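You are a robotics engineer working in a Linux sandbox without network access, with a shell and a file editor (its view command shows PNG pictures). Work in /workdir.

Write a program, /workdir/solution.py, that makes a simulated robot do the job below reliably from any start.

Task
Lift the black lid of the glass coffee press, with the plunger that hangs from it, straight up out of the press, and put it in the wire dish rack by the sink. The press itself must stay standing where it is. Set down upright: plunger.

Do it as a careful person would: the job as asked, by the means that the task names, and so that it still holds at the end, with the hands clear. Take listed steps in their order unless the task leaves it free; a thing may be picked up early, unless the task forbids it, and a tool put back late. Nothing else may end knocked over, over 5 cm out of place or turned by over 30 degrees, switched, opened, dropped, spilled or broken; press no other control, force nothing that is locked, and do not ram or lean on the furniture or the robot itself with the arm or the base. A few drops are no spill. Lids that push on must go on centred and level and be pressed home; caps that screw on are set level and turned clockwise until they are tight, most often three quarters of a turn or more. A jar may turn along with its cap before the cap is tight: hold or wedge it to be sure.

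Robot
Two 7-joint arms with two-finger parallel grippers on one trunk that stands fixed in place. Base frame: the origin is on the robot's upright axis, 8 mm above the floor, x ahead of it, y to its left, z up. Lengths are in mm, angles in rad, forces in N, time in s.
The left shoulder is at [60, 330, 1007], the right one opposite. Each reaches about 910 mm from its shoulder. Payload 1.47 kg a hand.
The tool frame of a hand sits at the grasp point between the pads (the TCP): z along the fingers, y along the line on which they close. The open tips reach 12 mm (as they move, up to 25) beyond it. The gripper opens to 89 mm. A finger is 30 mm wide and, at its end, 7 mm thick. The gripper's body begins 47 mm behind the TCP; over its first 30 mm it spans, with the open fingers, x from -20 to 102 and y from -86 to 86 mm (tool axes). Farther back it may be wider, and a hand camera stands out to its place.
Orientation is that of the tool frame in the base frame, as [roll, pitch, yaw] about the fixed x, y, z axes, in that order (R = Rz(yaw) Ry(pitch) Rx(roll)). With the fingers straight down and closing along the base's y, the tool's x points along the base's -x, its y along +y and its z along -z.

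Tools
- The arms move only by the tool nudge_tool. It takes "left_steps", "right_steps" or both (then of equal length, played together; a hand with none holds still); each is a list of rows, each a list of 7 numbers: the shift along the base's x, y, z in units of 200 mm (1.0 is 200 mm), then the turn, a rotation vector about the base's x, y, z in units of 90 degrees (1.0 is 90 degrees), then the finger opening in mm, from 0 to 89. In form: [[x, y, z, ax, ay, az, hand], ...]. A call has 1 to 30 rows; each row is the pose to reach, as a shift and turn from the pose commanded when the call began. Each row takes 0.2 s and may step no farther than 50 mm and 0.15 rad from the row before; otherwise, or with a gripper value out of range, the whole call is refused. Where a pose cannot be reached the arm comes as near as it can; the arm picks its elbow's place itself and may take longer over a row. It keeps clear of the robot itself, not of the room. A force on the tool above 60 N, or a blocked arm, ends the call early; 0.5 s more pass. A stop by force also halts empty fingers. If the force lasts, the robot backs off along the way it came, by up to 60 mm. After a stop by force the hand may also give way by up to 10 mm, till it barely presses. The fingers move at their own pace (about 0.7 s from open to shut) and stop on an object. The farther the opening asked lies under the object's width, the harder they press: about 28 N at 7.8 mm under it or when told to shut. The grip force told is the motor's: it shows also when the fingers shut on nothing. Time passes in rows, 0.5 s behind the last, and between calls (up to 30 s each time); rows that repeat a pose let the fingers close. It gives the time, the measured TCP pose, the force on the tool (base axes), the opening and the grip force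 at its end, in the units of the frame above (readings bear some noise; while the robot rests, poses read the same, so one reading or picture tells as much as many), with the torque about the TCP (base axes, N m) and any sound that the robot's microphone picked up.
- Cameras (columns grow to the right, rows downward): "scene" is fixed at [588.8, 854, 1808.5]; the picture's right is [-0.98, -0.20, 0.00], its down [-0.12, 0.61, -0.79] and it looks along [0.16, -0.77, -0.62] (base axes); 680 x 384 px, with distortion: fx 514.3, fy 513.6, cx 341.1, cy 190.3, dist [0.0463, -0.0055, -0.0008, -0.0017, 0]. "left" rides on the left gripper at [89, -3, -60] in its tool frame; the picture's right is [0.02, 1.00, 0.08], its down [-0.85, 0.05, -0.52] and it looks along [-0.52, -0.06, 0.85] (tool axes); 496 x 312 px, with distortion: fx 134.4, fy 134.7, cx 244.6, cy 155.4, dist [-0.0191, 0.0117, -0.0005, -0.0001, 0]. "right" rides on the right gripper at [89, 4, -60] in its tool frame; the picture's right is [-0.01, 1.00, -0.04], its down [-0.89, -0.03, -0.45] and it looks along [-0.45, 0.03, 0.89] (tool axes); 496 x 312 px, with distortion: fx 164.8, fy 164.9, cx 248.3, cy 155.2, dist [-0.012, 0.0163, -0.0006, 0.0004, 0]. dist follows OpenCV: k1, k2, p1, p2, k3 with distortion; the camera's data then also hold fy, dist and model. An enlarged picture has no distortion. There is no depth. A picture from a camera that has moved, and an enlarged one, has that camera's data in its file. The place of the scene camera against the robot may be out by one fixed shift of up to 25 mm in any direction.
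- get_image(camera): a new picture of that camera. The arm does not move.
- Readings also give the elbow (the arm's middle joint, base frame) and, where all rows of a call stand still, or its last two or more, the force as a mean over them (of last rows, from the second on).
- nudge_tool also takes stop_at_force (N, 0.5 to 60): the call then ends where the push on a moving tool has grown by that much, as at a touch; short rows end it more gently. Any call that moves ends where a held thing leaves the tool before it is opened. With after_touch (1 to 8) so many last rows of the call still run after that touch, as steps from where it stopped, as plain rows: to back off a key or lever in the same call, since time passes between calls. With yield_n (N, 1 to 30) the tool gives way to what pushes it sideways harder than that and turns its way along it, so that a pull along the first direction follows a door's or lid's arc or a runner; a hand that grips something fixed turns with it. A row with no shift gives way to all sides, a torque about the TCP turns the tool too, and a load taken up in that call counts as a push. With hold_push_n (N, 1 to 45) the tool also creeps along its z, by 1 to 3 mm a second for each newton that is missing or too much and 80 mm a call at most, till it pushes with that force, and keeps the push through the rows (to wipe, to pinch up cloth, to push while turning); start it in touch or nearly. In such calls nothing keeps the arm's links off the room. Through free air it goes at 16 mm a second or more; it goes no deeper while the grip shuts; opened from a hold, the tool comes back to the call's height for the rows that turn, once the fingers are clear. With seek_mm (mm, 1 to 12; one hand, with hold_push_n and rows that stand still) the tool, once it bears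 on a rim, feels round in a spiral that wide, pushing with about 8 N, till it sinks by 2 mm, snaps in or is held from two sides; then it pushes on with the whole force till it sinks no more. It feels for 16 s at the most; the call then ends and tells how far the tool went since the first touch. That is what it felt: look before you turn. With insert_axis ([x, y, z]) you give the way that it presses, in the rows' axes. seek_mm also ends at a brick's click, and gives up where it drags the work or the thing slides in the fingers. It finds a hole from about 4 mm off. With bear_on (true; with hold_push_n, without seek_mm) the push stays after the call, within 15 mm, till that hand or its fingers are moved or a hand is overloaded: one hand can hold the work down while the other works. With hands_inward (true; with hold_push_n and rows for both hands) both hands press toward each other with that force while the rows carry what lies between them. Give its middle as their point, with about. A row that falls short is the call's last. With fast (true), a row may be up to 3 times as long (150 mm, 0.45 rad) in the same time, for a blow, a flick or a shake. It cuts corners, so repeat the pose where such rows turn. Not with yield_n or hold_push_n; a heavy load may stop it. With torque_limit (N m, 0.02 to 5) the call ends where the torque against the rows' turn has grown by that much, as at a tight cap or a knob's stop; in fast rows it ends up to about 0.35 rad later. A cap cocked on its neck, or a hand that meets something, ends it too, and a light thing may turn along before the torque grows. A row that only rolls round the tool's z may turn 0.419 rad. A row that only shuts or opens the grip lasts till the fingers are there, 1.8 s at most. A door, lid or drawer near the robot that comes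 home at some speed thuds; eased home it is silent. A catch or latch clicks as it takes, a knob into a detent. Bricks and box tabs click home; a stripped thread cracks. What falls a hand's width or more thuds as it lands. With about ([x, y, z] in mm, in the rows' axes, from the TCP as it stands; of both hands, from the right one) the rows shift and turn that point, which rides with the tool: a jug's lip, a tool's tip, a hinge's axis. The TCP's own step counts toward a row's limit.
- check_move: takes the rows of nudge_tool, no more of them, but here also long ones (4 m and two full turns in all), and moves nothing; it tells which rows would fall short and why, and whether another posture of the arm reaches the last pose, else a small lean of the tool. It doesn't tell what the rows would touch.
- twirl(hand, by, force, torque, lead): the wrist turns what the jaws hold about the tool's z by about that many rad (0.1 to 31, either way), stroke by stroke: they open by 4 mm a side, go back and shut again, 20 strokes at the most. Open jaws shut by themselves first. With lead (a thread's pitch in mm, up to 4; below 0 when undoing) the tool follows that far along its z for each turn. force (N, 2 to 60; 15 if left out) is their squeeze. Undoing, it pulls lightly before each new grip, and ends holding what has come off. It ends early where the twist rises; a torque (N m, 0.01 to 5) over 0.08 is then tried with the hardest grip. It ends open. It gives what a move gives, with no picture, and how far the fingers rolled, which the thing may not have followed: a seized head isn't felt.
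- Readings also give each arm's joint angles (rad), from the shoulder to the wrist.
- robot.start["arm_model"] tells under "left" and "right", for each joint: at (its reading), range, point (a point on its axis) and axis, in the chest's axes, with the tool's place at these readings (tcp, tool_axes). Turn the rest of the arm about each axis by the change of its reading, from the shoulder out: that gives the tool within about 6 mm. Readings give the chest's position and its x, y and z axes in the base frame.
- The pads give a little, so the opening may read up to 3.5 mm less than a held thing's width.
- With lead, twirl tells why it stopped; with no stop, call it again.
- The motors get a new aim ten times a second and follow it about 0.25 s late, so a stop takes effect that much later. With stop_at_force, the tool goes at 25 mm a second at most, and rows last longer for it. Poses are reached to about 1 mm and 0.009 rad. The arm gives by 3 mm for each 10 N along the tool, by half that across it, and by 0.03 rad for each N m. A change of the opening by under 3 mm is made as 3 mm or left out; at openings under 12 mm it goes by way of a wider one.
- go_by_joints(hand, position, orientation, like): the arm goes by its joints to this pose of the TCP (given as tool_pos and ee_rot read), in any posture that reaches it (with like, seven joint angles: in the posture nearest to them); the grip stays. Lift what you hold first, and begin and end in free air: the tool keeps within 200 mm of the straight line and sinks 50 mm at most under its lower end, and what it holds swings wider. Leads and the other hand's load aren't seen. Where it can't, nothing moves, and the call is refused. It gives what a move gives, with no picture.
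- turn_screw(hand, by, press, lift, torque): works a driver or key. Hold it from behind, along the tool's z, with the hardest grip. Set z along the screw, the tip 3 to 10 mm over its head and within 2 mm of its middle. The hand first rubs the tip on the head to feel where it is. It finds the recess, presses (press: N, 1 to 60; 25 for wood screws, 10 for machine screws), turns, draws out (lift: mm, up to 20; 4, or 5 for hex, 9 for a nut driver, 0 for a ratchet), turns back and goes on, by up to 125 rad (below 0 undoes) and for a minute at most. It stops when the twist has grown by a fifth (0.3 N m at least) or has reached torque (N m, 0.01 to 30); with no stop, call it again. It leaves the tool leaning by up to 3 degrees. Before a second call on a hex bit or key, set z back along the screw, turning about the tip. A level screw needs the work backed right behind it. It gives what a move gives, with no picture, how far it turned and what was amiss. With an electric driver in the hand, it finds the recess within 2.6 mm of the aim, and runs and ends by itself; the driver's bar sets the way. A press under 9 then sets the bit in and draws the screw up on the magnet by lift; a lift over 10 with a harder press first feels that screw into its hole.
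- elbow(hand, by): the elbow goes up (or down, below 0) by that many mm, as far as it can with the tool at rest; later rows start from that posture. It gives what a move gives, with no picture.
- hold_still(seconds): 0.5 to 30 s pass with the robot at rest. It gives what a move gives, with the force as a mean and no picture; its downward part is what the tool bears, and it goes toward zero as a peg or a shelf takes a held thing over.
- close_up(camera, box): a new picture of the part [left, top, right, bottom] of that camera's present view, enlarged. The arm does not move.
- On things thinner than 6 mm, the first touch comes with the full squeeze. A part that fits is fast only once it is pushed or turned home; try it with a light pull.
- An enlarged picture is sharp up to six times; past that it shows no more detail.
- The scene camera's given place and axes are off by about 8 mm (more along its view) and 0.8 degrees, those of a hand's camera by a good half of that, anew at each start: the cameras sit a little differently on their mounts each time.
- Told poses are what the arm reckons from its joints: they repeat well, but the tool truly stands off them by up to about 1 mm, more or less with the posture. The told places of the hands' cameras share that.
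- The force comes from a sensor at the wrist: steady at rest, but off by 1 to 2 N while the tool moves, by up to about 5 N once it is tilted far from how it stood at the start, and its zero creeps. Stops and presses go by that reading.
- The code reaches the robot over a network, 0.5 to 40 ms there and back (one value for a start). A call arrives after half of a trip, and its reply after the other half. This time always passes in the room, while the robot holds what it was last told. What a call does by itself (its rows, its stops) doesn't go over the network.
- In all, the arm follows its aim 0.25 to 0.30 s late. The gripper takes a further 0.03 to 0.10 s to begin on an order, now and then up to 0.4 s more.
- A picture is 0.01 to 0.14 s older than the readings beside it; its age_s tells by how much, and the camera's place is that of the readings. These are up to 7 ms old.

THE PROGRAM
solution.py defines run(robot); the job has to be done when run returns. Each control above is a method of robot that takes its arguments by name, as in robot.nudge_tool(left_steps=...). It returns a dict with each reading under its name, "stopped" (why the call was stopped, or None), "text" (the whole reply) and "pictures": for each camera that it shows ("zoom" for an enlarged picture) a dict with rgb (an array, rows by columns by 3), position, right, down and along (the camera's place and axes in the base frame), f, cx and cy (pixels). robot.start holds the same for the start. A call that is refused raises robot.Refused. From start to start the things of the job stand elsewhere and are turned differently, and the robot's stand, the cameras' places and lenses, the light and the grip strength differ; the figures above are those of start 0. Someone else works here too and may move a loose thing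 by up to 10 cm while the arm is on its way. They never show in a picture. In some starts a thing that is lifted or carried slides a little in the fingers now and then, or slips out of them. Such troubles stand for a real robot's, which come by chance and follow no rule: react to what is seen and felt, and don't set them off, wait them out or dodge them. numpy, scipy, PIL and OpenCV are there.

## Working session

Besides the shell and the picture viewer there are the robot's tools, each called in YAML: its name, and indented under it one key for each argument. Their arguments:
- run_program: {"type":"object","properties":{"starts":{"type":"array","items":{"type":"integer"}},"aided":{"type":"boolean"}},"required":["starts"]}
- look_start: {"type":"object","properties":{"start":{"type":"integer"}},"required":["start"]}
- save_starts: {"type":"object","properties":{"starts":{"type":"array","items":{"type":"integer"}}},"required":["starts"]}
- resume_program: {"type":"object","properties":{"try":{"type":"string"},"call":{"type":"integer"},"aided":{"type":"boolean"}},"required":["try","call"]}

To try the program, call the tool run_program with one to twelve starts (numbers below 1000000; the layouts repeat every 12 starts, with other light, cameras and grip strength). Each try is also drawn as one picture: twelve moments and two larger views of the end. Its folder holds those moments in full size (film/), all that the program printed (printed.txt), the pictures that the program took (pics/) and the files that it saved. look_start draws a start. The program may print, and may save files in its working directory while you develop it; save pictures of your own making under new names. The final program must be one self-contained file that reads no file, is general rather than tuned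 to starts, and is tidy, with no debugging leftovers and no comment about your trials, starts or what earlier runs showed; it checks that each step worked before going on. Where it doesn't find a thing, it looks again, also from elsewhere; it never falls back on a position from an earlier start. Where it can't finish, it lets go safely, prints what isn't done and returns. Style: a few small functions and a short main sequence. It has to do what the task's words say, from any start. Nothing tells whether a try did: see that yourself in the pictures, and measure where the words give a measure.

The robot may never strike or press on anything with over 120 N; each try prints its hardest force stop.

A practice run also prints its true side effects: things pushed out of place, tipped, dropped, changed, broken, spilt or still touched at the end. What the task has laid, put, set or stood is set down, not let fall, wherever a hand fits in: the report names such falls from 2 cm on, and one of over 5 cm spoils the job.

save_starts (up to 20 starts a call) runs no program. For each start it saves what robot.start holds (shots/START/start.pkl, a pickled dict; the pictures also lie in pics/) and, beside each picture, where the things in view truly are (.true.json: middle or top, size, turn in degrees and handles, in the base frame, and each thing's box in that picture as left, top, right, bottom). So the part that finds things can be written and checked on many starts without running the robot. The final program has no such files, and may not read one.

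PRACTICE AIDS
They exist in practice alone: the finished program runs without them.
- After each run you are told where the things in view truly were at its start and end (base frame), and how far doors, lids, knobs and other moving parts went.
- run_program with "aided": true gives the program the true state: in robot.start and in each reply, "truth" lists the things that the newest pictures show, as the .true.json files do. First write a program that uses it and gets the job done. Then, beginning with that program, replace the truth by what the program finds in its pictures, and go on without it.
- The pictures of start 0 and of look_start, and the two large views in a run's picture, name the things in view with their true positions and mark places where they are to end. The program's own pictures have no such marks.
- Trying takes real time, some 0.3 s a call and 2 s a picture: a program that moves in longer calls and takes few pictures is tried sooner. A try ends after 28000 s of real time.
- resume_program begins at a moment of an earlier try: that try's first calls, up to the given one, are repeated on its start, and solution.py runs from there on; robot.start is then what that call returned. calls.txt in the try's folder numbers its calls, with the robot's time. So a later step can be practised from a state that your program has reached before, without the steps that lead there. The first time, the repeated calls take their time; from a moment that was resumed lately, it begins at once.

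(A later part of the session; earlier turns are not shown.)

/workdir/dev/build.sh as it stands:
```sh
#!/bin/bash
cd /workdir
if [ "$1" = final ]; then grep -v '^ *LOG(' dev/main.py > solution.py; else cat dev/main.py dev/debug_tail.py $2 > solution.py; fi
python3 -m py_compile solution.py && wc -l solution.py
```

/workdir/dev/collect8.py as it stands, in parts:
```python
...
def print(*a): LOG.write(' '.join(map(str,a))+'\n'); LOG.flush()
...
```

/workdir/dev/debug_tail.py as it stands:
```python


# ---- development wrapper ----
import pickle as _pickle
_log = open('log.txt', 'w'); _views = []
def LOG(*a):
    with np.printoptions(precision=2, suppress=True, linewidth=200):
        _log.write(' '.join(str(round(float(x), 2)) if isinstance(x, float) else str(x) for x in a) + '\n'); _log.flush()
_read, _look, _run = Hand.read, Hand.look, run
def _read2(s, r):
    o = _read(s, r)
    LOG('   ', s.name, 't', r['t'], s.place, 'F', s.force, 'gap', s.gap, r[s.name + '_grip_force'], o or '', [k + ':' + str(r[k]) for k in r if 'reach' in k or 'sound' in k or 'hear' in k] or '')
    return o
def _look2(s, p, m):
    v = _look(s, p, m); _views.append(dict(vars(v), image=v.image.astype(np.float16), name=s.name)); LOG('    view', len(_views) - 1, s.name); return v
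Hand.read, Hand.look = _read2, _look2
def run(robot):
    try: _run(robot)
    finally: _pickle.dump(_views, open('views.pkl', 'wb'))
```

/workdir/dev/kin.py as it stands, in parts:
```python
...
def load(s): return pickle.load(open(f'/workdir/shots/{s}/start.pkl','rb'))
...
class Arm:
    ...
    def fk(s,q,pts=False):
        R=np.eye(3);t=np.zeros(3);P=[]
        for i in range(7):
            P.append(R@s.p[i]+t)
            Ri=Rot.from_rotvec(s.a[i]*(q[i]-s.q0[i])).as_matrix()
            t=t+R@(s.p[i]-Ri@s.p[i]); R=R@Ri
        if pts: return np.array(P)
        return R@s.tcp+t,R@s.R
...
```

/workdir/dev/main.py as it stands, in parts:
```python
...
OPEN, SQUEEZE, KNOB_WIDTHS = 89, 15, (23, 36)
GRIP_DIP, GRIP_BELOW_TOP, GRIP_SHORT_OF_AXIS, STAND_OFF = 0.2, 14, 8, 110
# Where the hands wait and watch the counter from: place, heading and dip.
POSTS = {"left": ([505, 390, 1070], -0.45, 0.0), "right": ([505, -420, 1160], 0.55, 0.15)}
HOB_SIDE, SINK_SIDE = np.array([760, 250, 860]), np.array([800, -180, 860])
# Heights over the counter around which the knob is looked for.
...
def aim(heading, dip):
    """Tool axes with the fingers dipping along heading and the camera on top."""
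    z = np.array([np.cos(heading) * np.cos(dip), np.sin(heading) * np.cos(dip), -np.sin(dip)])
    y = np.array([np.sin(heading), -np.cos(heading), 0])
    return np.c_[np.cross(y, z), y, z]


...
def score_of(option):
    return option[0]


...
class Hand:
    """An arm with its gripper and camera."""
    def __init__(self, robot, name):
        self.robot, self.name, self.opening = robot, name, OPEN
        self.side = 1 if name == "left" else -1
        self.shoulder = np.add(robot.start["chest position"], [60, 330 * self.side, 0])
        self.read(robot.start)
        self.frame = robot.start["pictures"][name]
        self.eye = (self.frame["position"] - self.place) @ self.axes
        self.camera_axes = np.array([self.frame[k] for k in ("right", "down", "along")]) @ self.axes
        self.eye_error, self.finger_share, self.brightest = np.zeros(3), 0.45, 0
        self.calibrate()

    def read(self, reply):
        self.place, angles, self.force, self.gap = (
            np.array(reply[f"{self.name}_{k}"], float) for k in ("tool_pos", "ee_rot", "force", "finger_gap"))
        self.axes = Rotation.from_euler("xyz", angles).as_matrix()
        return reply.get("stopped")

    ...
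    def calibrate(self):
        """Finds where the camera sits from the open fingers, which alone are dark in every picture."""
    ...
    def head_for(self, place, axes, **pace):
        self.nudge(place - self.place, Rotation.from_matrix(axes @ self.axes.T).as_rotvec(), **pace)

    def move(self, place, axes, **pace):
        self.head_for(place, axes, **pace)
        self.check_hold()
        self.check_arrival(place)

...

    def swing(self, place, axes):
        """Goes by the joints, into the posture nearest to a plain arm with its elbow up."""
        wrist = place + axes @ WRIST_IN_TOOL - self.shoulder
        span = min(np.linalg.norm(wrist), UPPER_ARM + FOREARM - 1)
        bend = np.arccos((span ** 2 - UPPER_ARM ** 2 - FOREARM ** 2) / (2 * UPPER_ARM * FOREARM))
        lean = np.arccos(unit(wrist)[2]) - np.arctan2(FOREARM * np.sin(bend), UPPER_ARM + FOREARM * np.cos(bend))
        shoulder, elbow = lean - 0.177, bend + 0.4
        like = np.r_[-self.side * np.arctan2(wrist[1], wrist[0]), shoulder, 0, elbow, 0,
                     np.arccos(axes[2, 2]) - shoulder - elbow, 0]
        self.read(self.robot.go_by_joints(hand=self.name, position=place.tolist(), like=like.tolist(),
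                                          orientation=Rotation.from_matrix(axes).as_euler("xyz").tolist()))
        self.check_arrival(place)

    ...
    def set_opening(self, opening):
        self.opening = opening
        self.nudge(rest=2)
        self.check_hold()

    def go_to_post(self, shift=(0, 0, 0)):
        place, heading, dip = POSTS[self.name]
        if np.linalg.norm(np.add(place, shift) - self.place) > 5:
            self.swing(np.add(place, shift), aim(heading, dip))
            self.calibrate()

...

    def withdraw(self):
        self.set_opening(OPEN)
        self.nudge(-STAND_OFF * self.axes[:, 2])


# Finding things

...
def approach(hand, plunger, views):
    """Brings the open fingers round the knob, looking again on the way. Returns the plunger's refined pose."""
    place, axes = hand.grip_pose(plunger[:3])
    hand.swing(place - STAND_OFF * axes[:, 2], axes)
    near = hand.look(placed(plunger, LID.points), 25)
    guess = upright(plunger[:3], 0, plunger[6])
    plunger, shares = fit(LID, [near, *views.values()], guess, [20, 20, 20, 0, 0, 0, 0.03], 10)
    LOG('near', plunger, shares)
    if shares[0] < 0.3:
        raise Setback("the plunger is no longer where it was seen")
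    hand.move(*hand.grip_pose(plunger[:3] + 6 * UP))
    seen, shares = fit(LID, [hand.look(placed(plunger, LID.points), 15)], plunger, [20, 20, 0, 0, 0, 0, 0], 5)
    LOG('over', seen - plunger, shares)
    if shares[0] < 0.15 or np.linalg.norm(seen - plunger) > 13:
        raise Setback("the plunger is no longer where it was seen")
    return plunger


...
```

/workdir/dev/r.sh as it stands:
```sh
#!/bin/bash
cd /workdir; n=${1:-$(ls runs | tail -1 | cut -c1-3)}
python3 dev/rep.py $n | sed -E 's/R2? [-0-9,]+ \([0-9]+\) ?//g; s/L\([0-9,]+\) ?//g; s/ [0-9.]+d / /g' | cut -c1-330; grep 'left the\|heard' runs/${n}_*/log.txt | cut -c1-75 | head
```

run_program:
  starts: [5000,5001,5002,5003,5004,5005,5006,5007,5008,5009,5010,5011]

```text
start 5000: the program ran to its end; ended at 61 s after 45 calls; force stops 0; side effects: none; picture: runs/018_start5000/film.png
truly, at the start (base frame, mm): plunger middle [711.0, 224.0, 982.0], turned -101.0 degrees; dish rack middle [818.0, -231.0, 911.0], turned -175.0 degrees; coffee press middle [706.0, 200.0, 948.0], turned -101.0 degrees
truly, at the end (base frame, mm): plunger middle [786.0, -170.0, 974.0], turned -127.0 degrees; dish rack middle [818.0, -231.0, 911.0], turned -175.0 degrees; coffee press middle [706.0, 200.0, 948.0], turned -101.0 degrees; cooker back right knob middle [540.0, 358.0, 805.0], turned to 180.0 degrees (shut 180.0, open 0.0); cooker back left knob middle [546.0, 450.0, 805.0], turned to 180.0 degrees (shut 180.0, open 0.0); cooker front right knob middle [534.0, 267.0, 805.0], turned to 180.0 degrees (shut 180.0, open 0.0); cooker front left knob middle [551.0, 541.0, 805.0], turned to 180.0 degrees (shut 180.0, open 0.0); cooker oven dial middle [529.0, 176.0, 805.0], turned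 to -0.0 degrees (shut 0.0, open 260.0)
truly, parts that move: cooker back right knob turns from 180 (shut) to 0 (open) degrees: 180 at the start, 180 to 180 on the way, 180 at the end; cooker back left knob turns from 180 (shut) to 0 (open) degrees: 180 at the start, 180 to 180 on the way, 180 at the end; cooker front right knob turns from 180 (shut) to 0 (open) degrees: 180 at the start, 180 to 180 on the way, 180 at the end; cooker front left knob turns from 180 (shut) to 0 (open) degrees: 180 at the start, 180 to 180 on the way, 180 at the end; cooker oven dial turns from 0 (shut) to 260 (open) degrees: -0 at the start, -0 to -0 on the way, -0 at the end
solution.py:408: UserWarning: Gimbal lock detected. Setting third angle to zero since it is not possible to uniquely determine all angles.
  left.go_to_post(post_shift)
solution.py:449: UserWarning: Gimbal lock detected. Setting third angle to zero since it is not possible to uniquely determine all angles.
  left.go_to_post()
Done: the plunger stands upright in the dish rack.

start 5001: the program ran to its end; ended at 59 s after 45 calls; force stops 0; side effects: none; picture: runs/018_start5001/film.png
truly, at the start (base frame, mm): plunger middle [704.0, 201.0, 989.0], turned -96.0 degrees; dish rack middle [722.0, -253.0, 913.0], turned 176.0 degrees; coffee press middle [701.0, 176.0, 954.0], turned -96.0 degrees
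truly, at the end (base frame, mm): plunger middle [686.0, -186.0, 980.0], turned -120.0 degrees; dish rack middle [722.0, -253.0, 913.0], turned 176.0 degrees; coffee press middle [701.0, 176.0, 954.0], turned -96.0 degrees; cooker back left knob middle [527.0, 430.0, 807.0], turned to 180.0 degrees (shut 180.0, open 0.0); cooker back right knob middle [523.0, 338.0, 807.0], turned to 180.0 degrees (shut 180.0, open 0.0); cooker front left knob middle [531.0, 521.0, 807.0], turned to 180.0 degrees (shut 180.0, open 0.0); cooker front right knob middle [519.0, 247.0, 807.0], turned to 180.0 degrees (shut 180.0, open 0.0); cooker oven dial middle [514.0, 156.0, 807.0], turned to 0.0 degrees (shut 0.0, open 260.0)
truly, parts that move: cooker back left knob turns from 180 (shut) to 0 (open) degrees: 180 at the start, 180 to 180 on the way, 180 at the end; cooker back right knob turns from 180 (shut) to 0 (open) degrees: 180 at the start, 180 to 180 on the way, 180 at the end; cooker front left knob turns from 180 (shut) to 0 (open) degrees: 180 at the start, 180 to 180 on the way, 180 at the end; cooker front right knob turns from 180 (shut) to 0 (open) degrees: 180 at the start, 180 to 180 on the way, 180 at the end; cooker oven dial turns from 0 (shut) to 260 (open) degrees: 0 at the start, 0 to 0 on the way, 0 at the end
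solution.py:408: UserWarning: Gimbal lock detected. Setting third angle to zero since it is not possible to uniquely determine all angles.
  left.go_to_post(post_shift)
solution.py:449: UserWarning: Gimbal lock detected. Setting third angle to zero since it is not possible to uniquely determine all angles.
  left.go_to_post()
Done: the plunger stands upright in the dish rack.

start 5002: the program ran to its end; ended at 56 s after 45 calls; force stops 0; side effects: none; picture: runs/018_start5002/film.png
truly, at the start (base frame, mm): plunger middle [724.0, 223.0, 998.0], turned -92.0 degrees; dish rack middle [853.0, -192.0, 920.0], turned -154.0 degrees; coffee press middle [723.0, 196.0, 962.0], turned -92.0 degrees; cooker front right knob middle [547.0, 229.0, 814.0], turned to 180.0 degrees (shut 180.0, open 0.0); cooker oven dial middle [553.0, 138.0, 814.0], turned to -0.0 degrees (shut 0.0, open 260.0)
truly, at the end (base frame, mm): plunger middle [806.0, -139.0, 989.0], turned -115.0 degrees; dish rack middle [853.0, -192.0, 920.0], turned -154.0 degrees; coffee press middle [723.0, 196.0, 962.0], turned -92.0 degrees; cooker back left knob middle [535.0, 411.0, 814.0], turned to 180.0 degrees (shut 180.0, open 0.0); cooker back right knob middle [541.0, 320.0, 814.0], turned to 180.0 degrees (shut 180.0, open 0.0); cooker front left knob middle [529.0, 502.0, 814.0], turned to 180.0 degrees (shut 180.0, open 0.0); cooker front right knob middle [547.0, 229.0, 814.0], turned to 180.0 degrees (shut 180.0, open 0.0); cooker oven dial middle [553.0, 138.0, 814.0], turned to -0.0 degrees (shut 0.0, open 260.0); pot lid middle [894.0, 484.0, 900.0], turned 143.0 degrees
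truly, parts that move: cooker front right knob turns from 180 (shut) to 0 (open) degrees: 180 at the start, 180 to 180 on the way, 180 at the end; cooker oven dial turns from 0 (shut) to 260 (open) degrees: -0 at the start, -0 to -0 on the way, -0 at the end; cooker back left knob turns from 180 (shut) to 0 (open) degrees: 180 at the start, 180 to 180 on the way, 180 at the end; cooker back right knob turns from 180 (shut) to 0 (open) degrees: 180 at the start, 180 to 180 on the way, 180 at the end; cooker front left knob turns from 180 (shut) to 0 (open) degrees: 180 at the start, 180 to 180 on the way, 180 at the end
solution.py:408: UserWarning: Gimbal lock detected. Setting third angle to zero since it is not possible to uniquely determine all angles.
  left.go_to_post(post_shift)
solution.py:449: UserWarning: Gimbal lock detected. Setting third angle to zero since it is not possible to uniquely determine all angles.
  left.go_to_post()
Done: the plunger stands upright in the dish rack.

start 5003: the program ran to its end; ended at 58 s after 45 calls; force stops 0; side effects: none; picture: runs/018_start5003/film.png
truly, at the start (base frame, mm): plunger middle [754.0, 283.0, 991.0], turned -96.0 degrees; dish rack middle [855.0, -82.0, 911.0], turned -11.0 degrees; coffee press middle [751.0, 256.0, 954.0], turned -96.0 degrees
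truly, at the end (base frame, mm): plunger middle [812.0, -137.0, 981.0], turned -132.0 degrees; dish rack middle [855.0, -82.0, 911.0], turned -11.0 degrees; coffee press middle [751.0, 256.0, 954.0], turned -96.0 degrees; cooker back right knob middle [550.0, 414.0, 805.0], turned to 180.0 degrees (shut 180.0, open 0.0); cooker front right knob middle [558.0, 323.0, 805.0], turned to 180.0 degrees (shut 180.0, open 0.0); cooker back left knob middle [542.0, 505.0, 805.0], turned to 180.0 degrees (shut 180.0, open 0.0); cooker oven dial middle [567.0, 232.0, 805.0], turned to -0.0 degrees (shut 0.0, open 260.0); cooker front left knob middle [534.0, 596.0, 805.0], turned to 180.0 degrees (shut 180.0, open 0.0)
truly, parts that move: cooker back right knob turns from 180 (shut) to 0 (open) degrees: 180 at the start, 180 to 180 on the way, 180 at the end; cooker front right knob turns from 180 (shut) to 0 (open) degrees: 180 at the start, 180 to 180 on the way, 180 at the end; cooker back left knob turns from 180 (shut) to 0 (open) degrees: 180 at the start, 180 to 180 on the way, 180 at the end; cooker oven dial turns from 0 (shut) to 260 (open) degrees: -0 at the start, -0 to -0 on the way, -0 at the end; cooker front left knob turns from 180 (shut) to 0 (open) degrees: 180 at the start, 180 to 180 on the way, 180 at the end
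solution.py:408: UserWarning: Gimbal lock detected. Setting third angle to zero since it is not possible to uniquely determine all angles.
  left.go_to_post(post_shift)
solution.py:449: UserWarning: Gimbal lock detected. Setting third angle to zero since it is not possible to uniquely determine all angles.
  left.go_to_post()
Done: the plunger stands upright in the dish rack.

start 5004: the program ran to its end; ended at 61 s after 45 calls; force stops 0; side effects: none; picture: runs/018_start5004/film.png
truly, at the start (base frame, mm): plunger middle [749.0, 195.0, 977.0], turned -99.0 degrees; dish rack middle [869.0, -185.0, 905.0], turned -13.0 degrees; coffee press middle [745.0, 170.0, 943.0], turned -99.0 degrees
truly, at the end (base frame, mm): plunger middle [751.0, -229.0, 969.0], turned -116.0 degrees; dish rack middle [869.0, -185.0, 905.0], turned -13.0 degrees; coffee press middle [745.0, 170.0, 943.0], turned -99.0 degrees; cooker back left knob middle [551.0, 416.0, 799.0], turned to 180.0 degrees (shut 180.0, open 0.0); cooker back right knob middle [554.0, 324.0, 799.0], turned to 180.0 degrees (shut 180.0, open 0.0); cooker front left knob middle [548.0, 507.0, 799.0], turned to 180.0 degrees (shut 180.0, open 0.0); cooker front right knob middle [557.0, 233.0, 799.0], turned to 180.0 degrees (shut 180.0, open 0.0); cooker oven dial middle [560.0, 142.0, 799.0], turned to -0.0 degrees (shut 0.0, open 260.0)
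truly, parts that move: cooker back left knob turns from 180 (shut) to 0 (open) degrees: 180 at the start, 180 to 180 on the way, 180 at the end; cooker back right knob turns from 180 (shut) to 0 (open) degrees: 180 at the start, 180 to 180 on the way, 180 at the end; cooker front left knob turns from 180 (shut) to 0 (open) degrees: 180 at the start, 180 to 180 on the way, 180 at the end; cooker front right knob turns from 180 (shut) to 0 (open) degrees: 180 at the start, 180 to 180 on the way, 180 at the end; cooker oven dial turns from 0 (shut) to 260 (open) degrees: -0 at the start, -0 to -0 on the way, -0 at the end
solution.py:408: UserWarning: Gimbal lock detected. Setting third angle to zero since it is not possible to uniquely determine all angles.
  left.go_to_post(post_shift)
solution.py:449: UserWarning: Gimbal lock detected. Setting third angle to zero since it is not possible to uniquely determine all angles.
  left.go_to_post()
Done: the plunger stands upright in the dish rack.

start 5005: the program ran to its end; ended at 60 s after 45 calls; force stops 0; side effects: none; picture: runs/018_start5005/film.png
truly, at the start (base frame, mm): plunger middle [726.0, 233.0, 984.0], turned -105.0 degrees; dish rack middle [871.0, -155.0, 907.0], turned 26.0 degrees; coffee press middle [719.0, 208.0, 948.0], turned -105.0 degrees
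truly, at the end (base frame, mm): plunger middle [869.0, -228.0, 974.0], turned -138.0 degrees; dish rack middle [871.0, -155.0, 907.0], turned 26.0 degrees; coffee press middle [719.0, 208.0, 948.0], turned -105.0 degrees; cooker back left knob middle [536.0, 433.0, 801.0], turned to 180.0 degrees (shut 180.0, open 0.0); cooker back right knob middle [543.0, 342.0, 801.0], turned to 180.0 degrees (shut 180.0, open 0.0); cooker front left knob middle [530.0, 524.0, 801.0], turned to 180.0 degrees (shut 180.0, open 0.0); cooker front right knob middle [549.0, 250.0, 801.0], turned to 180.0 degrees (shut 180.0, open 0.0); cooker oven dial middle [555.0, 159.0, 801.0], turned to 0.0 degrees (shut 0.0, open 260.0)
truly, parts that move: cooker back left knob turns from 180 (shut) to 0 (open) degrees: 180 at the start, 180 to 180 on the way, 180 at the end; cooker back right knob turns from 180 (shut) to 0 (open) degrees: 180 at the start, 180 to 180 on the way, 180 at the end; cooker front left knob turns from 180 (shut) to 0 (open) degrees: 180 at the start, 180 to 180 on the way, 180 at the end; cooker front right knob turns from 180 (shut) to 0 (open) degrees: 180 at the start, 180 to 180 on the way, 180 at the end; cooker oven dial turns from 0 (shut) to 260 (open) degrees: 0 at the start, 0 to 0 on the way, 0 at the end; galley sink tap spout turns from 0 (shut) to 60 (open) degrees: 0 at the start, 0 to 0 on the way, 0 at the end
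solution.py:408: UserWarning: Gimbal lock detected. Setting third angle to zero since it is not possible to uniquely determine all angles.
  left.go_to_post(post_shift)
Done: the plunger stands upright in the dish rack.

start 5006: the program ran to its end; ended at 57 s after 45 calls; force stops 0; side effects: none; picture: runs/018_start5006/film.png
truly, at the start (base frame, mm): plunger middle [737.0, 179.0, 983.0], turned -106.0 degrees; dish rack middle [862.0, -180.0, 908.0], turned 1.0 degrees; coffee press middle [730.0, 154.0, 948.0], turned -106.0 degrees
truly, at the end (base frame, mm): plunger middle [825.0, -257.0, 974.0], turned -132.0 degrees; dish rack middle [862.0, -180.0, 908.0], turned 1.0 degrees; coffee press middle [730.0, 154.0, 948.0], turned -106.0 degrees; cooker back left knob middle [540.0, 416.0, 802.0], turned to 180.0 degrees (shut 180.0, open 0.0); cooker back right knob middle [542.0, 324.0, 802.0], turned to 180.0 degrees (shut 180.0, open 0.0); cooker front left knob middle [539.0, 507.0, 802.0], turned to 180.0 degrees (shut 180.0, open 0.0); cooker front right knob middle [544.0, 233.0, 802.0], turned to 180.0 degrees (shut 180.0, open 0.0); cooker oven dial middle [546.0, 142.0, 802.0], turned to -0.0 degrees (shut 0.0, open 260.0)
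truly, parts that move: cooker back left knob turns from 180 (shut) to 0 (open) degrees: 180 at the start, 180 to 180 on the way, 180 at the end; cooker back right knob turns from 180 (shut) to 0 (open) degrees: 180 at the start, 180 to 180 on the way, 180 at the end; cooker front left knob turns from 180 (shut) to 0 (open) degrees: 180 at the start, 180 to 180 on the way, 180 at the end; cooker front right knob turns from 180 (shut) to 0 (open) degrees: 180 at the start, 180 to 180 on the way, 180 at the end; cooker oven dial turns from 0 (shut) to 260 (open) degrees: -0 at the start, -0 to -0 on the way, -0 at the end; galley sink tap spout turns from 0 (shut) to 60 (open) degrees: 0 at the start, 0 to 0 on the way, 0 at the end
solution.py:408: UserWarning: Gimbal lock detected. Setting third angle to zero since it is not possible to uniquely determine all angles.
  left.go_to_post(post_shift)
Done: the plunger stands upright in the dish rack.

start 5007: the program ran to its end; ended at 83 s after 65 calls; force stops 0; side effects: none; picture: runs/018_start5007/film.png
truly, at the start (base frame, mm): plunger middle [739.0, 308.0, 987.0], turned -100.0 degrees; dish rack middle [887.0, -80.0, 911.0], turned 97.0 degrees; coffee press middle [734.0, 282.0, 951.0], turned -100.0 degrees
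truly, at the end (base frame, mm): plunger middle [818.0, 31.0, 978.0], turned -121.0 degrees; dish rack middle [887.0, -80.0, 911.0], turned 97.0 degrees; coffee press middle [734.0, 283.0, 951.0], turned -100.0 degrees; cooker back right knob middle [536.0, 424.0, 805.0], turned to 180.0 degrees (shut 180.0, open 0.0); cooker front right knob middle [546.0, 333.0, 805.0], turned to 180.0 degrees (shut 180.0, open 0.0); cooker back left knob middle [527.0, 515.0, 805.0], turned to 180.0 degrees (shut 180.0, open 0.0); cooker oven dial middle [555.0, 242.0, 805.0], turned to 0.0 degrees (shut 0.0, open 260.0); cooker front left knob middle [518.0, 605.0, 805.0], turned to 180.0 degrees (shut 180.0, open 0.0)
truly, parts that move: cooker back right knob turns from 180 (shut) to 0 (open) degrees: 180 at the start, 180 to 180 on the way, 180 at the end; cooker front right knob turns from 180 (shut) to 0 (open) degrees: 180 at the start, 180 to 180 on the way, 180 at the end; cooker back left knob turns from 180 (shut) to 0 (open) degrees: 180 at the start, 180 to 180 on the way, 180 at the end; cooker oven dial turns from 0 (shut) to 260 (open) degrees: 0 at the start, 0 to 0 on the way, 0 at the end; cooker front left knob turns from 180 (shut) to 0 (open) degrees: 180 at the start, 180 to 180 on the way, 180 at the end
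solution.py:408: UserWarning: Gimbal lock detected. Setting third angle to zero since it is not possible to uniquely determine all angles.
  left.go_to_post(post_shift)
Starting over: the knob is not between the fingers.
solution.py:449: UserWarning: Gimbal lock detected. Setting third angle to zero since it is not possible to uniquely determine all angles.
  left.go_to_post()
Done: the plunger stands upright in the dish rack.

start 5008: the program ran to its end; ended at 61 s after 47 calls; force stops 0; side effects: coffee press tipped; coffee press was pushed out of place; coffee press was to be left alone; picture: runs/018_start5008/film.png
truly, at the start (base frame, mm): plunger middle [739.0, 218.0, 1001.0], turned -90.0 degrees; dish rack middle [816.0, -192.0, 920.0], turned -174.0 degrees; coffee press middle [739.0, 191.0, 964.0], turned -90.0 degrees
truly, at the end (base frame, mm): plunger middle [782.0, -128.0, 991.0], turned -113.0 degrees; dish rack middle [816.0, -192.0, 920.0], turned -174.0 degrees; coffee press middle [668.0, 334.0, 912.0], turned -132.0 degrees; cooker back left knob middle [542.0, 421.0, 814.0], turned to 180.0 degrees (shut 180.0, open 0.0); cooker back right knob middle [542.0, 330.0, 814.0], turned to 180.0 degrees (shut 180.0, open 0.0); cooker front left knob middle [542.0, 512.0, 814.0], turned to 180.0 degrees (shut 180.0, open 0.0); cooker front right knob middle [543.0, 239.0, 814.0], turned to 180.0 degrees (shut 180.0, open 0.0); cooker oven dial middle [543.0, 147.0, 814.0], turned to 0.0 degrees (shut 0.0, open 260.0)
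truly, parts that move: cooker back left knob turns from 180 (shut) to 0 (open) degrees: 180 at the start, 180 to 180 on the way, 180 at the end; cooker back right knob turns from 180 (shut) to 0 (open) degrees: 180 at the start, 180 to 180 on the way, 180 at the end; cooker front left knob turns from 180 (shut) to 0 (open) degrees: 180 at the start, 180 to 180 on the way, 180 at the end; cooker front right knob turns from 180 (shut) to 0 (open) degrees: 180 at the start, 180 to 180 on the way, 180 at the end; cooker oven dial turns from 0 (shut) to 260 (open) degrees: 0 at the start, 0 to 0 on the way, 0 at the end
solution.py:408: UserWarning: Gimbal lock detected. Setting third angle to zero since it is not possible to uniquely determine all angles.
  left.go_to_post(post_shift)
solution.py:449: UserWarning: Gimbal lock detected. Setting third angle to zero since it is not possible to uniquely determine all angles.
  left.go_to_post()
Done: the plunger stands upright in the dish rack.

start 5009: the program ran to its end; ended at 93 s after 67 calls; force stops 0; side effects: none; picture: runs/018_start5009/film.png
truly, at the start (base frame, mm): plunger middle [758.0, 256.0, 983.0], turned -81.0 degrees; dish rack middle [895.0, -201.0, 909.0], turned 107.0 degrees; coffee press middle [762.0, 231.0, 948.0], turned -81.0 degrees
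truly, at the end (base frame, mm): plunger middle [817.0, -87.0, 974.0], turned -110.0 degrees; dish rack middle [895.0, -201.0, 909.0], turned 107.0 degrees; coffee press middle [762.0, 231.0, 948.0], turned -81.0 degrees; cooker back right knob middle [567.0, 349.0, 803.0], turned to 180.0 degrees (shut 180.0, open 0.0); cooker back left knob middle [562.0, 440.0, 803.0], turned to 180.0 degrees (shut 180.0, open 0.0); cooker front right knob middle [572.0, 257.0, 803.0], turned to 180.0 degrees (shut 180.0, open 0.0); cooker front left knob middle [557.0, 531.0, 803.0], turned to 180.0 degrees (shut 180.0, open 0.0); cooker oven dial middle [577.0, 166.0, 803.0], turned to 0.0 degrees (shut 0.0, open 260.0)
truly, parts that move: cooker back right knob turns from 180 (shut) to 0 (open) degrees: 180 at the start, 180 to 180 on the way, 180 at the end; cooker back left knob turns from 180 (shut) to 0 (open) degrees: 180 at the start, 180 to 180 on the way, 180 at the end; cooker front right knob turns from 180 (shut) to 0 (open) degrees: 180 at the start, 180 to 180 on the way, 180 at the end; cooker front left knob turns from 180 (shut) to 0 (open) degrees: 180 at the start, 180 to 180 on the way, 180 at the end; cooker oven dial turns from 0 (shut) to 260 (open) degrees: 0 at the start, 0 to 0 on the way, 0 at the end
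solution.py:408: UserWarning: Gimbal lock detected. Setting third angle to zero since it is not possible to uniquely determine all angles.
  left.go_to_post(post_shift)
Starting over: the knob has slid down in the fingers.
solution.py:449: UserWarning: Gimbal lock detected. Setting third angle to zero since it is not possible to uniquely determine all angles.
  left.go_to_post()
Done: the plunger stands upright in the dish rack.

start 5010: the program ran to its end; ended at 57 s after 45 calls; force stops 0; side effects: none; picture: runs/018_start5010/film.png
truly, at the start (base frame, mm): plunger middle [689.0, 256.0, 989.0], turned -93.0 degrees; dish rack middle [787.0, -179.0, 913.0], turned 22.0 degrees; coffee press middle [688.0, 230.0, 953.0], turned -93.0 degrees
truly, at the end (base frame, mm): plunger middle [716.0, -266.0, 980.0], turned -125.0 degrees; dish rack middle [787.0, -179.0, 913.0], turned 22.0 degrees; coffee press middle [688.0, 230.0, 954.0], turned -93.0 degrees; cooker back right knob middle [507.0, 368.0, 807.0], turned to 180.0 degrees (shut 180.0, open 0.0); cooker back left knob middle [507.0, 459.0, 807.0], turned to 180.0 degrees (shut 180.0, open 0.0); cooker front right knob middle [507.0, 277.0, 807.0], turned to 180.0 degrees (shut 180.0, open 0.0); cooker front left knob middle [508.0, 550.0, 807.0], turned to 180.0 degrees (shut 180.0, open 0.0); cooker oven dial middle [506.0, 185.0, 807.0], turned to 0.0 degrees (shut 0.0, open 260.0)
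truly, parts that move: cooker back right knob turns from 180 (shut) to 0 (open) degrees: 180 at the start, 180 to 180 on the way, 180 at the end; cooker back left knob turns from 180 (shut) to 0 (open) degrees: 180 at the start, 180 to 180 on the way, 180 at the end; cooker front right knob turns from 180 (shut) to 0 (open) degrees: 180 at the start, 180 to 180 on the way, 180 at the end; cooker front left knob turns from 180 (shut) to 0 (open) degrees: 180 at the start, 180 to 180 on the way, 180 at the end; cooker oven dial turns from 0 (shut) to 260 (open) degrees: 0 at the start, 0 to 0 on the way, 0 at the end; galley sink tap spout turns from 0 (shut) to 60 (open) degrees: 0 at the start, 0 to 0 on the way, 0 at the end
solution.py:408: UserWarning: Gimbal lock detected. Setting third angle to zero since it is not possible to uniquely determine all angles.
  left.go_to_post(post_shift)
solution.py:449: UserWarning: Gimbal lock detected. Setting third angle to zero since it is not possible to uniquely determine all angles.
  left.go_to_post()
Done: the plunger stands upright in the dish rack.

start 5011: the program ran to its end; ended at 60 s after 45 calls; force stops 0; side effects: none; picture: runs/018_start5011/film.png
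truly, at the start (base frame, mm): plunger middle [732.0, 176.0, 988.0], turned -86.0 degrees; dish rack middle [765.0, -210.0, 916.0], turned 91.0 degrees; coffee press middle [733.0, 151.0, 954.0], turned -86.0 degrees
truly, at the end (base frame, mm): plunger middle [830.0, -122.0, 980.0], turned -104.0 degrees; dish rack middle [765.0, -210.0, 916.0], turned 91.0 degrees; coffee press middle [733.0, 151.0, 954.0], turned -86.0 degrees; cooker back left knob middle [561.0, 415.0, 810.0], turned to 180.0 degrees (shut 180.0, open 0.0); cooker back right knob middle [558.0, 323.0, 810.0], turned to 180.0 degrees (shut 180.0, open 0.0); cooker front left knob middle [565.0, 506.0, 810.0], turned to 180.0 degrees (shut 180.0, open 0.0); cooker front right knob middle [555.0, 232.0, 810.0], turned to 180.0 degrees (shut 180.0, open 0.0); cooker oven dial middle [551.0, 141.0, 810.0], turned to 0.0 degrees (shut 0.0, open 260.0)
truly, parts that move: cooker back left knob turns from 180 (shut) to 0 (open) degrees: 180 at the start, 180 to 180 on the way, 180 at the end; cooker back right knob turns from 180 (shut) to 0 (open) degrees: 180 at the start, 180 to 180 on the way, 180 at the end; cooker front left knob turns from 180 (shut) to 0 (open) degrees: 180 at the start, 180 to 180 on the way, 180 at the end; cooker front right knob turns from 180 (shut) to 0 (open) degrees: 180 at the start, 180 to 180 on the way, 180 at the end; cooker oven dial turns from 0 (shut) to 260 (open) degrees: 0 at the start, 0 to 0 on the way, 0 at the end
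solution.py:408: UserWarning: Gimbal lock detected. Setting third angle to zero since it is not possible to uniquely determine all angles.
  left.go_to_post(post_shift)
solution.py:449: UserWarning: Gimbal lock detected. Setting third angle to zero since it is not possible to uniquely determine all angles.
  left.go_to_post()
Done: the plunger stands upright in the dish rack.
```

```bash
cd /workdir && dev/r.sh
```

```text
5000(8) N -1,0,1 (68) O 1,0 (64) H 2 (83) G 13.2 W 1.5 H 1 (65) H -2 (77) D 1 c 49
5001(9) N -1,2,1 (69) O 1,-1 (70) H -6 (87) G 14.2 W 1.4 H -7 (74) H -7 (87) D 10 c 78
5002(10) N 0,0,0 (61) O 0,0 (49) H -2 (68) G 14.1 W 2.0 H -3 (87) H -2 (82) D 4 c 71
5003(11) N -2,-1,1 (67) O 1,0 (57) H -1 (76) G 15.8 W 1.0 H -2 (93) H 2 (84) D 5 c 82
5004(0) N -2,-1,1 (60) O 2,0 (51) H 3 (77) G 13.7 W 0.8 H 1 (77) H 1 (78) D 3 c 78
5005(1) N -1,-1,0 (65) O 0,1 (80) H -2 (88) G 14.5 W 1.6 H -2 (67) H -3 (69) D 2 c 74
5006(2) N -2,-2,0 (61) O 1,0 (89) H 0 (85) G 14.2 W 1.8 H -1 (74) H -2 (80) D 9 c 83
5007(3) N -4,1,3 (69) O 3,-1 (73) H -3 (59) G 15.3 W 2.8 N -5,2,3 (67) O 4,-1 (77) H -3 (63) G 15.5 W 2.9 H -3 (87) H 2 (83) D 1 c 88
5008(4) N -1,1,2 (62) O 0,0 (69) H -4 (65) G 15.4 W 1.8 H -4 (84) H 2 (85) D -5 c 78
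5009(5) N -2,1,4 (60) O 1,-1 (63) H 0 (78) G 13.6 W 1.1 H -19 (93) D 16 N -3,1,3 (55) O 1,0 (63) H 1 (79) G 13.7 W 1.1 H 1 (86) H -2 (87) D 3 c 52
5010(6) N -2,-2,1 (57) O 1,1 (64) H 2 (75) G 14.0 W 1.4 H 0 (71) H -7 (75) D 12 c 80
5011(7) N -2,0,2 (59) O 6,4 (38) H 5 (91) G 14.0 W 1.1 H 4 (69) H 3 (83) D -5 c 69
R [-3.8 -0.  -0.5] [9.3 2.4 3.2]
R2 [-1.   0.5 -0. ] [1.8 2.1 3.4]
N [-1.9  0.2  1.6] [1.2 1.3 1.2]
runs/018_start5007/log.txt:    left t 32.0 [ 726.7  308.3 1163.2] F [-1.3  
```

View /workdir/runs/018_start5008/film.png

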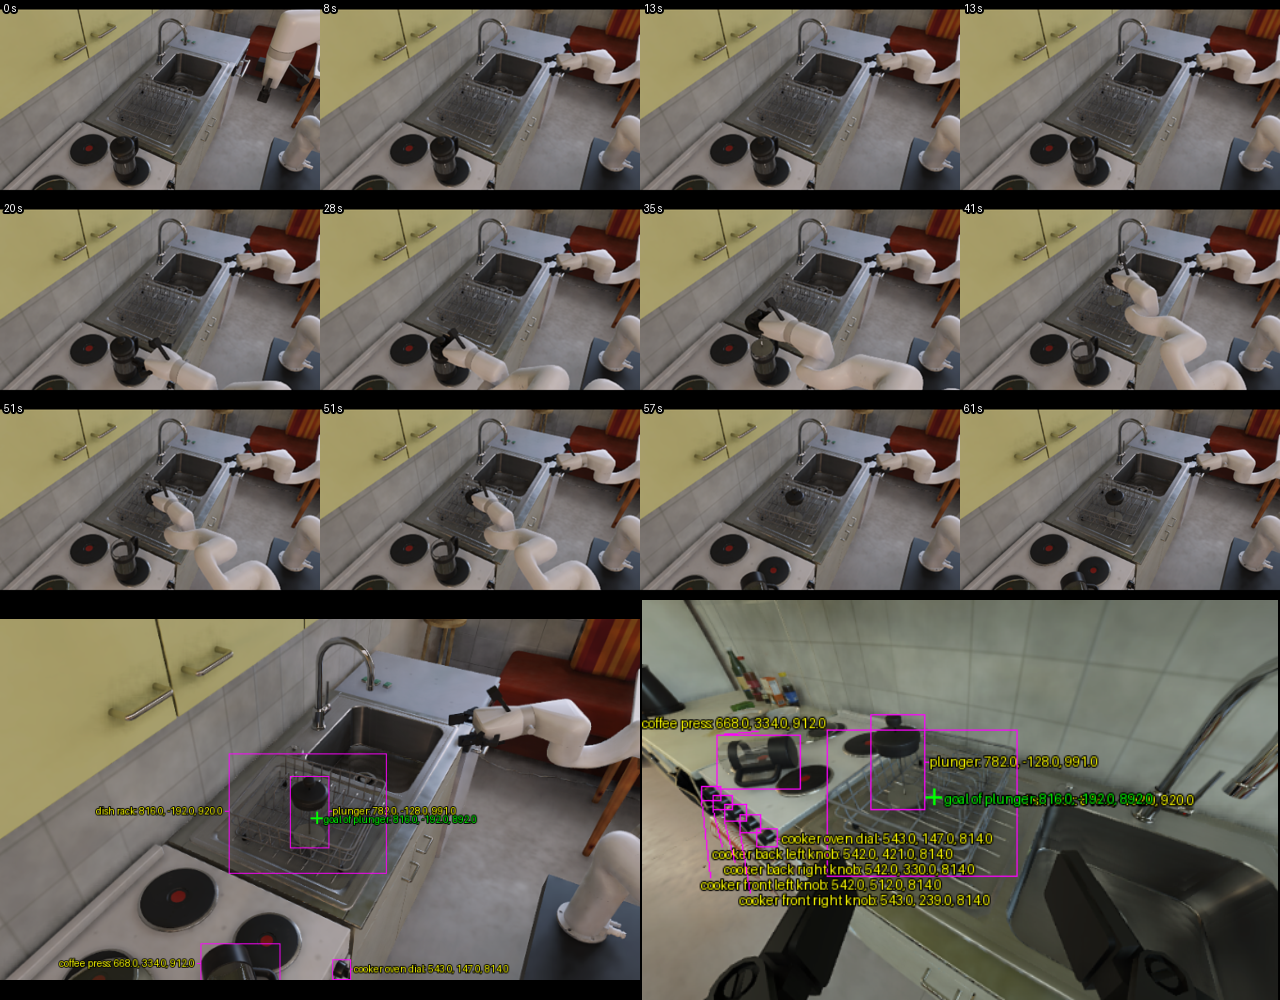

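```bash
cd /workdir && sed -n '/^near/,/^lower/p' runs/018_start5008/log.txt | grep -v 'view\|shares' | cut -c1-110; ls runs/018_start5008/film | tr '\n' ' '; sed -n '22,32p' runs/018_start5008/calls.txt | tr '\n' ';'; grep -h calib runs/018_start5000/log.txt runs/018_start5009/log.txt
```

```text
near [ 738.07  218.61 1105.07    0.      0.      0.      1.08] [0.62 0.84 0.66]
    left t 22.3 [ 730.   220.1 1097.1] F [ 0.3 -0.1 -0.3] gap 88.8 0.1  
over [0.45 0.   0.   0.   0.   0.   0.  ] [0.69]
    left t 23.9 [ 730.2  220.2 1097.4] F [ 0.3  0.3 -0.2] gap 44.8 0.1  
    left t 27.6 [ 730.2  219.9 1086.3] F [ 0.6 -0.4  0.9] gap 44.8 0.1 stopped in row 15 (left hand): the forc
    left t 28.5 [ 730.   220.1 1087.2] F [ 0.5 -0.3  0.1] gap 44.8 0.2  
hang [ 1.2  -0.35 -3.62 -0.   -0.01  0.    0.  ] 0.46 [0.65]
    left t 30.1 [ 730.   220.  1087.6] F [ 0.3 -0.2  0.5] gap 31.2 28.6  
grip [ 730.   220.  1087.6]
    left t 32.1 [ 730.3  220.1 1105.5] F [ 0.4 -0.2 -1.7] gap 31.2 27.1  
load 1.8
    left t 34.6 [ 730.6  220.  1231.8] F [ 0.4 -0.4 -1.5] gap 31.2 28.1  
hang [ 1.91  2.09 -4.28 -0.01 -0.    0.    0.  ] 0.62 [0.84]
    left t 36.1 [ 730.6  219.8 1274. ] F [ 0.3 -0.5 -1.2] gap 31.2 27.9  
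    left t 38.2 [ 751.7   60.8 1274. ] F [ 0.3 -0.3 -1. ] gap 31.2 28.1  
    left t 40.8 [ 774.4 -123.5 1201. ] F [ 0.6 -0.1 -1.6] gap 31.2 28.1  
hang [ 2.07  1.62  1.84 -0.02 -0.    0.    0.  ] 0.98 [0.85]
rack again [ 817.75 -192.15  867.35    0.      0.      3.24    1.  ] 0.58
spot False (np.float64(-15.7872890784988), array([ 781.04, -127.31, 1096.33]))
    left t 44.4 [ 774.5 -123.5 1202.6] F [ 0.6 -0.1 -1.5] gap 31.2 28.5  
    left t 50.8 [ 774.6 -122.8 1077.6] F [ 0.7 -0.1  0.4] gap 31.2 28.3 stopped in row 29 (left hand): the for
lower stopped in row 29 (left hand): the force on the tool changed by as much as was asked; the commanded pose
00_0s.png 01_8s.png 02_13s.png 03_13s.png 04_20s.png 05_28s.png 06_35s.png 07_41s.png 08_51s.png 09_51s.png 10_57s.png 11_61s.png 22 23.9 s nudge_tool;23 27.6 s nudge_tool;24 28.5 s nudge_tool;25 30.1 s nudge_tool;26 32.1 s nudge_tool;27 34.6 s nudge_tool;28 34.7 s close_up;29 36.1 s nudge_tool;30 38.2 s nudge_tool;31 40.8 s nudge_tool;32 40.8 s close_up;calib left [ 5.01  0.23 -1.71] [0.7]
calib right [-15.22  -9.9    0.08] [0.49]
calib right [ 0.73 -3.28 -9.83] [0.94]
calib left [ 5.    0.28 -1.62] [0.74]
calib left [ 4.88  0.23 -1.7 ] [0.72]
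calib left [-1.05 -1.31  3.09] [0.72]
calib right [-9.13 -3.71  3.13] [0.52]
calib right [ 4.38  1.51 -4.98] [0.97]
calib left [-14.38   4.    13.39] [0.52]
calib left [-14.09   3.91  13.27] [0.54]
calib left [-14.25   3.97  13.41] [0.53]
```

```bash
cd /workdir && sed -n '/^lower/,/^calib/p' runs/018_start5008/log.txt | grep ' t ' | cut -c1-120; sed -n '35,41p' runs/018_start5008/calls.txt | tr '\n' ';'; cat > dev/probe.py <<'E'

def run(robot):
    r = robot.start
    print(r["left_tool_pos"], r["left_joint angles"])
    place, heading, dip = [505, 390, 1070], -0.45, 0.0
    h = Hand.__new__(Hand); h.robot, h.name, h.side, h.shoulder = robot, "left", 1, np.array([60, 330, 1007.])
    h.read = lambda r: print(r["text"][:330], r["left_joint angles"]); h.check_arrival = lambda p: None
    h.swing(np.array(place, float), aim(heading, dip))
E
dev/build.sh dbg dev/probe.py
```

```text
    left t 52.4 [ 774.5 -122.8 1077.4] F [ 0.5 -0.3  0.2] gap 88.8 0.2  
    left t 54.1 [ 682.9  -65.7 1099.3] F [ 0.4 -0.2  0. ] gap 88.8 0.2  
    left t 57.4 [ 504.2  390.  1070.2] F [ 0.3 -0.1 -0.4] gap 88.8 0.1  
35 41.6 s close_up;36 44.4 s nudge_tool;37 50.8 s nudge_tool;38 52.4 s nudge_tool;39 54.1 s nudge_tool;40 57.4 s go_by_joints;41 57.5 s close_up;666 solution.py
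```

resume_program:
  try: "018_start5008"
  call: 39

```text
start 5008: the program ran to its end; ended at 57 s after 1 calls; force stops 0; side effects: coffee press tipped; coffee press was pushed out of place; coffee press was to be left alone; picture: runs/019_start5008/film.png
truly, at the start (base frame, mm): plunger middle [739.0, 218.0, 1001.0], turned -90.0 degrees; dish rack middle [816.0, -192.0, 920.0], turned -174.0 degrees; coffee press middle [739.0, 191.0, 964.0], turned -90.0 degrees
truly, at the end (base frame, mm): plunger middle [782.0, -128.0, 991.0], turned -113.0 degrees; dish rack middle [816.0, -192.0, 920.0], turned -174.0 degrees; coffee press middle [668.0, 334.0, 912.0], turned -132.0 degrees; cooker back left knob middle [542.0, 421.0, 814.0], turned to 180.0 degrees (shut 180.0, open 0.0); cooker back right knob middle [542.0, 330.0, 814.0], turned to 180.0 degrees (shut 180.0, open 0.0); cooker front left knob middle [542.0, 512.0, 814.0], turned to 180.0 degrees (shut 180.0, open 0.0); cooker front right knob middle [543.0, 239.0, 814.0], turned to 180.0 degrees (shut 180.0, open 0.0); cooker oven dial middle [543.0, 147.0, 814.0], turned to 0.0 degrees (shut 0.0, open 260.0)
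truly, parts that move: cooker back left knob turns from 180 (shut) to 0 (open) degrees: 180 at the start, 180 to 180 on the way, 180 at the end; cooker back right knob turns from 180 (shut) to 0 (open) degrees: 180 at the start, 180 to 180 on the way, 180 at the end; cooker front left knob turns from 180 (shut) to 0 (open) degrees: 180 at the start, 180 to 180 on the way, 180 at the end; cooker front right knob turns from 180 (shut) to 0 (open) degrees: 180 at the start, 180 to 180 on the way, 180 at the end; cooker oven dial turns from 0 (shut) to 260 (open) degrees: 0 at the start, 0 to 0 on the way, 0 at the end
[682.9, -65.5, 1099.3] [0.606, 0.456, -0.052, 1.857, -0.016, -0.541, 0.03]
t: 57.4
left_tool_pos: [504.3, 390.1, 1070.3]
left_ee_rot: [1.185, -1.571, 1.511]
left_force: [0.3, -0.1, -0.4]
left_ft_torque: [-0.03, -0.05, -0.01]
left_finger_gap: 88.8
left_grip_force: 0.0
left_joint angles: [-1.695, 0.302, 1.033, 2.616, -1.222, -1.192, 0.241]
left_elbow: [90.9, 447.1, 1279.0]
right_tool_pos: [505.0, -420.0, [-1.695, 0.302, 1.033, 2.616, -1.222, -1.192, 0.241]
```

```bash
cd /workdir; tail -9 solution.py | head -3; ls runs | tail -2
```

```text
    finally: _pickle.dump(_views, open('views.pkl', 'wb'))

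def run(robot):
018_start5011
019_start5008
```

```bash
cd /workdir && cat > dev/t24.py <<'E'
import sys;sys.path.insert(0,'dev')
from kin import *
np.set_printoptions(precision=2,suppress=True,linewidth=200)
A=Arm(load(4),'left');print(A.rng.T)
a=np.array([0.606,0.456,-0.052,1.857,-0.016,-0.541,0.03]);b=np.array([-1.695,0.302,1.033,2.616,-1.222,-1.192,0.241])
for t in np.linspace(0,1,9):
    p,R=A.fk(a+t*(b-a));print(t,p.round(),'from press axis',np.hypot(p[0]-739,p[1]-218).round())
E
python3 dev/t24.py
```

```text
[[-3.05 -2.02 -3.05 -0.05 -3.05 -1.66 -3.05]
 [ 3.05  2.06  3.05  3.16  3.05  3.11  3.05]]
0.0 [ 683.  -66. 1098.] from press axis 290.0
0.125 [ 710.   25. 1080.] from press axis 195.0
0.25 [ 717.  110. 1068.] from press axis 110.0
0.375 [ 707.  186. 1062.] from press axis 45.0
0.5 [ 683.  251. 1060.] from press axis 66.0
0.625 [ 648.  304. 1062.] from press axis 126.0
0.75 [ 604.  345. 1064.] from press axis 185.0
0.875 [ 556.  374. 1068.] from press axis 240.0
1.0 [ 504.  390. 1070.] from press axis 291.0
```

```bash
cd /workdir && cp -n dev/main.py dev/main_v5.py; python3 - <<'E'
s=open('dev/main_v5.py').read()
def rep(a,b):
    global s
    assert s.count(a)==1,(s.count(a),a)
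    s=s.replace(a,b)
def between(a,b,new):
    global s
    i=s.index(a);j=s.index(b,i) if b else len(s)
    s=s[:i]+new+s[j:]
rep("([505, 390, 1070], -0.45, 0.0)","([505, 390, 1075], -0.45, 0.05)")
rep("""np.zeros(3), 0.45, 0
        self.calibrate()
""","""np.zeros(3), 0.45, 0
        self.calibrate()
        self.unfold()
""")
rep('''    def swing(self, place, axes):
        """Goes by the joints, into the posture nearest to a plain arm with its elbow up."""
''','''    def unfold(self):
        """Turns the fingers forward, elbow up. A move by the joints bows out, so it stays high over the counter."""
        post, heading, dip = POSTS[self.name]
        place, axes = np.r_[post[:2], UNFOLD_HEIGHT], aim(heading, dip)
''')
rep("self.swing(np.add(place, shift), aim(heading, dip))","self.move(np.add(place, shift), aim(heading, dip))")
rep("HOB_SIDE, SINK_SIDE =","# Above this height, and within this distance of its shoulder, a hand is clear of the things on the counter.\nUNFOLD_HEIGHT, FREE_RADIUS = 1220, 540\nHOB_SIDE, SINK_SIDE =")
between("    def withdraw(","# Finding things",'''    def drawn_back(self, place, axes):
        """The pose straight behind this one from which the way to the post is free."""
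        radius = np.linalg.norm((place - self.shoulder)[:2])
        return place - max(radius - FREE_RADIUS, STAND_OFF) * axes[:, 2], axes

    def withdraw(self):
        self.set_opening(OPEN)
        self.head_for(*self.drawn_back(self.place, self.axes))


''')
rep("    hand.swing(place - STAND_OFF * axes[:, 2], axes)\n","    hand.move(*hand.drawn_back(place, axes))\n    hand.move(place - STAND_OFF * axes[:, 2], axes)\n")
open('dev/main.py','w').write(s)
t=open('dev/debug_tail.py').read()
if 'joints' not in t:
    t=t.replace("    return o\n","    LOG('      joints', np.array(r[s.name + '_joint angles']), np.array(r[s.name + '_elbow']).round())\n    return o\n")
    open('dev/debug_tail.py','w').write(t)
E
grep -n swing dev/main.py; dev/build.sh
```

```text
670 solution.py
```

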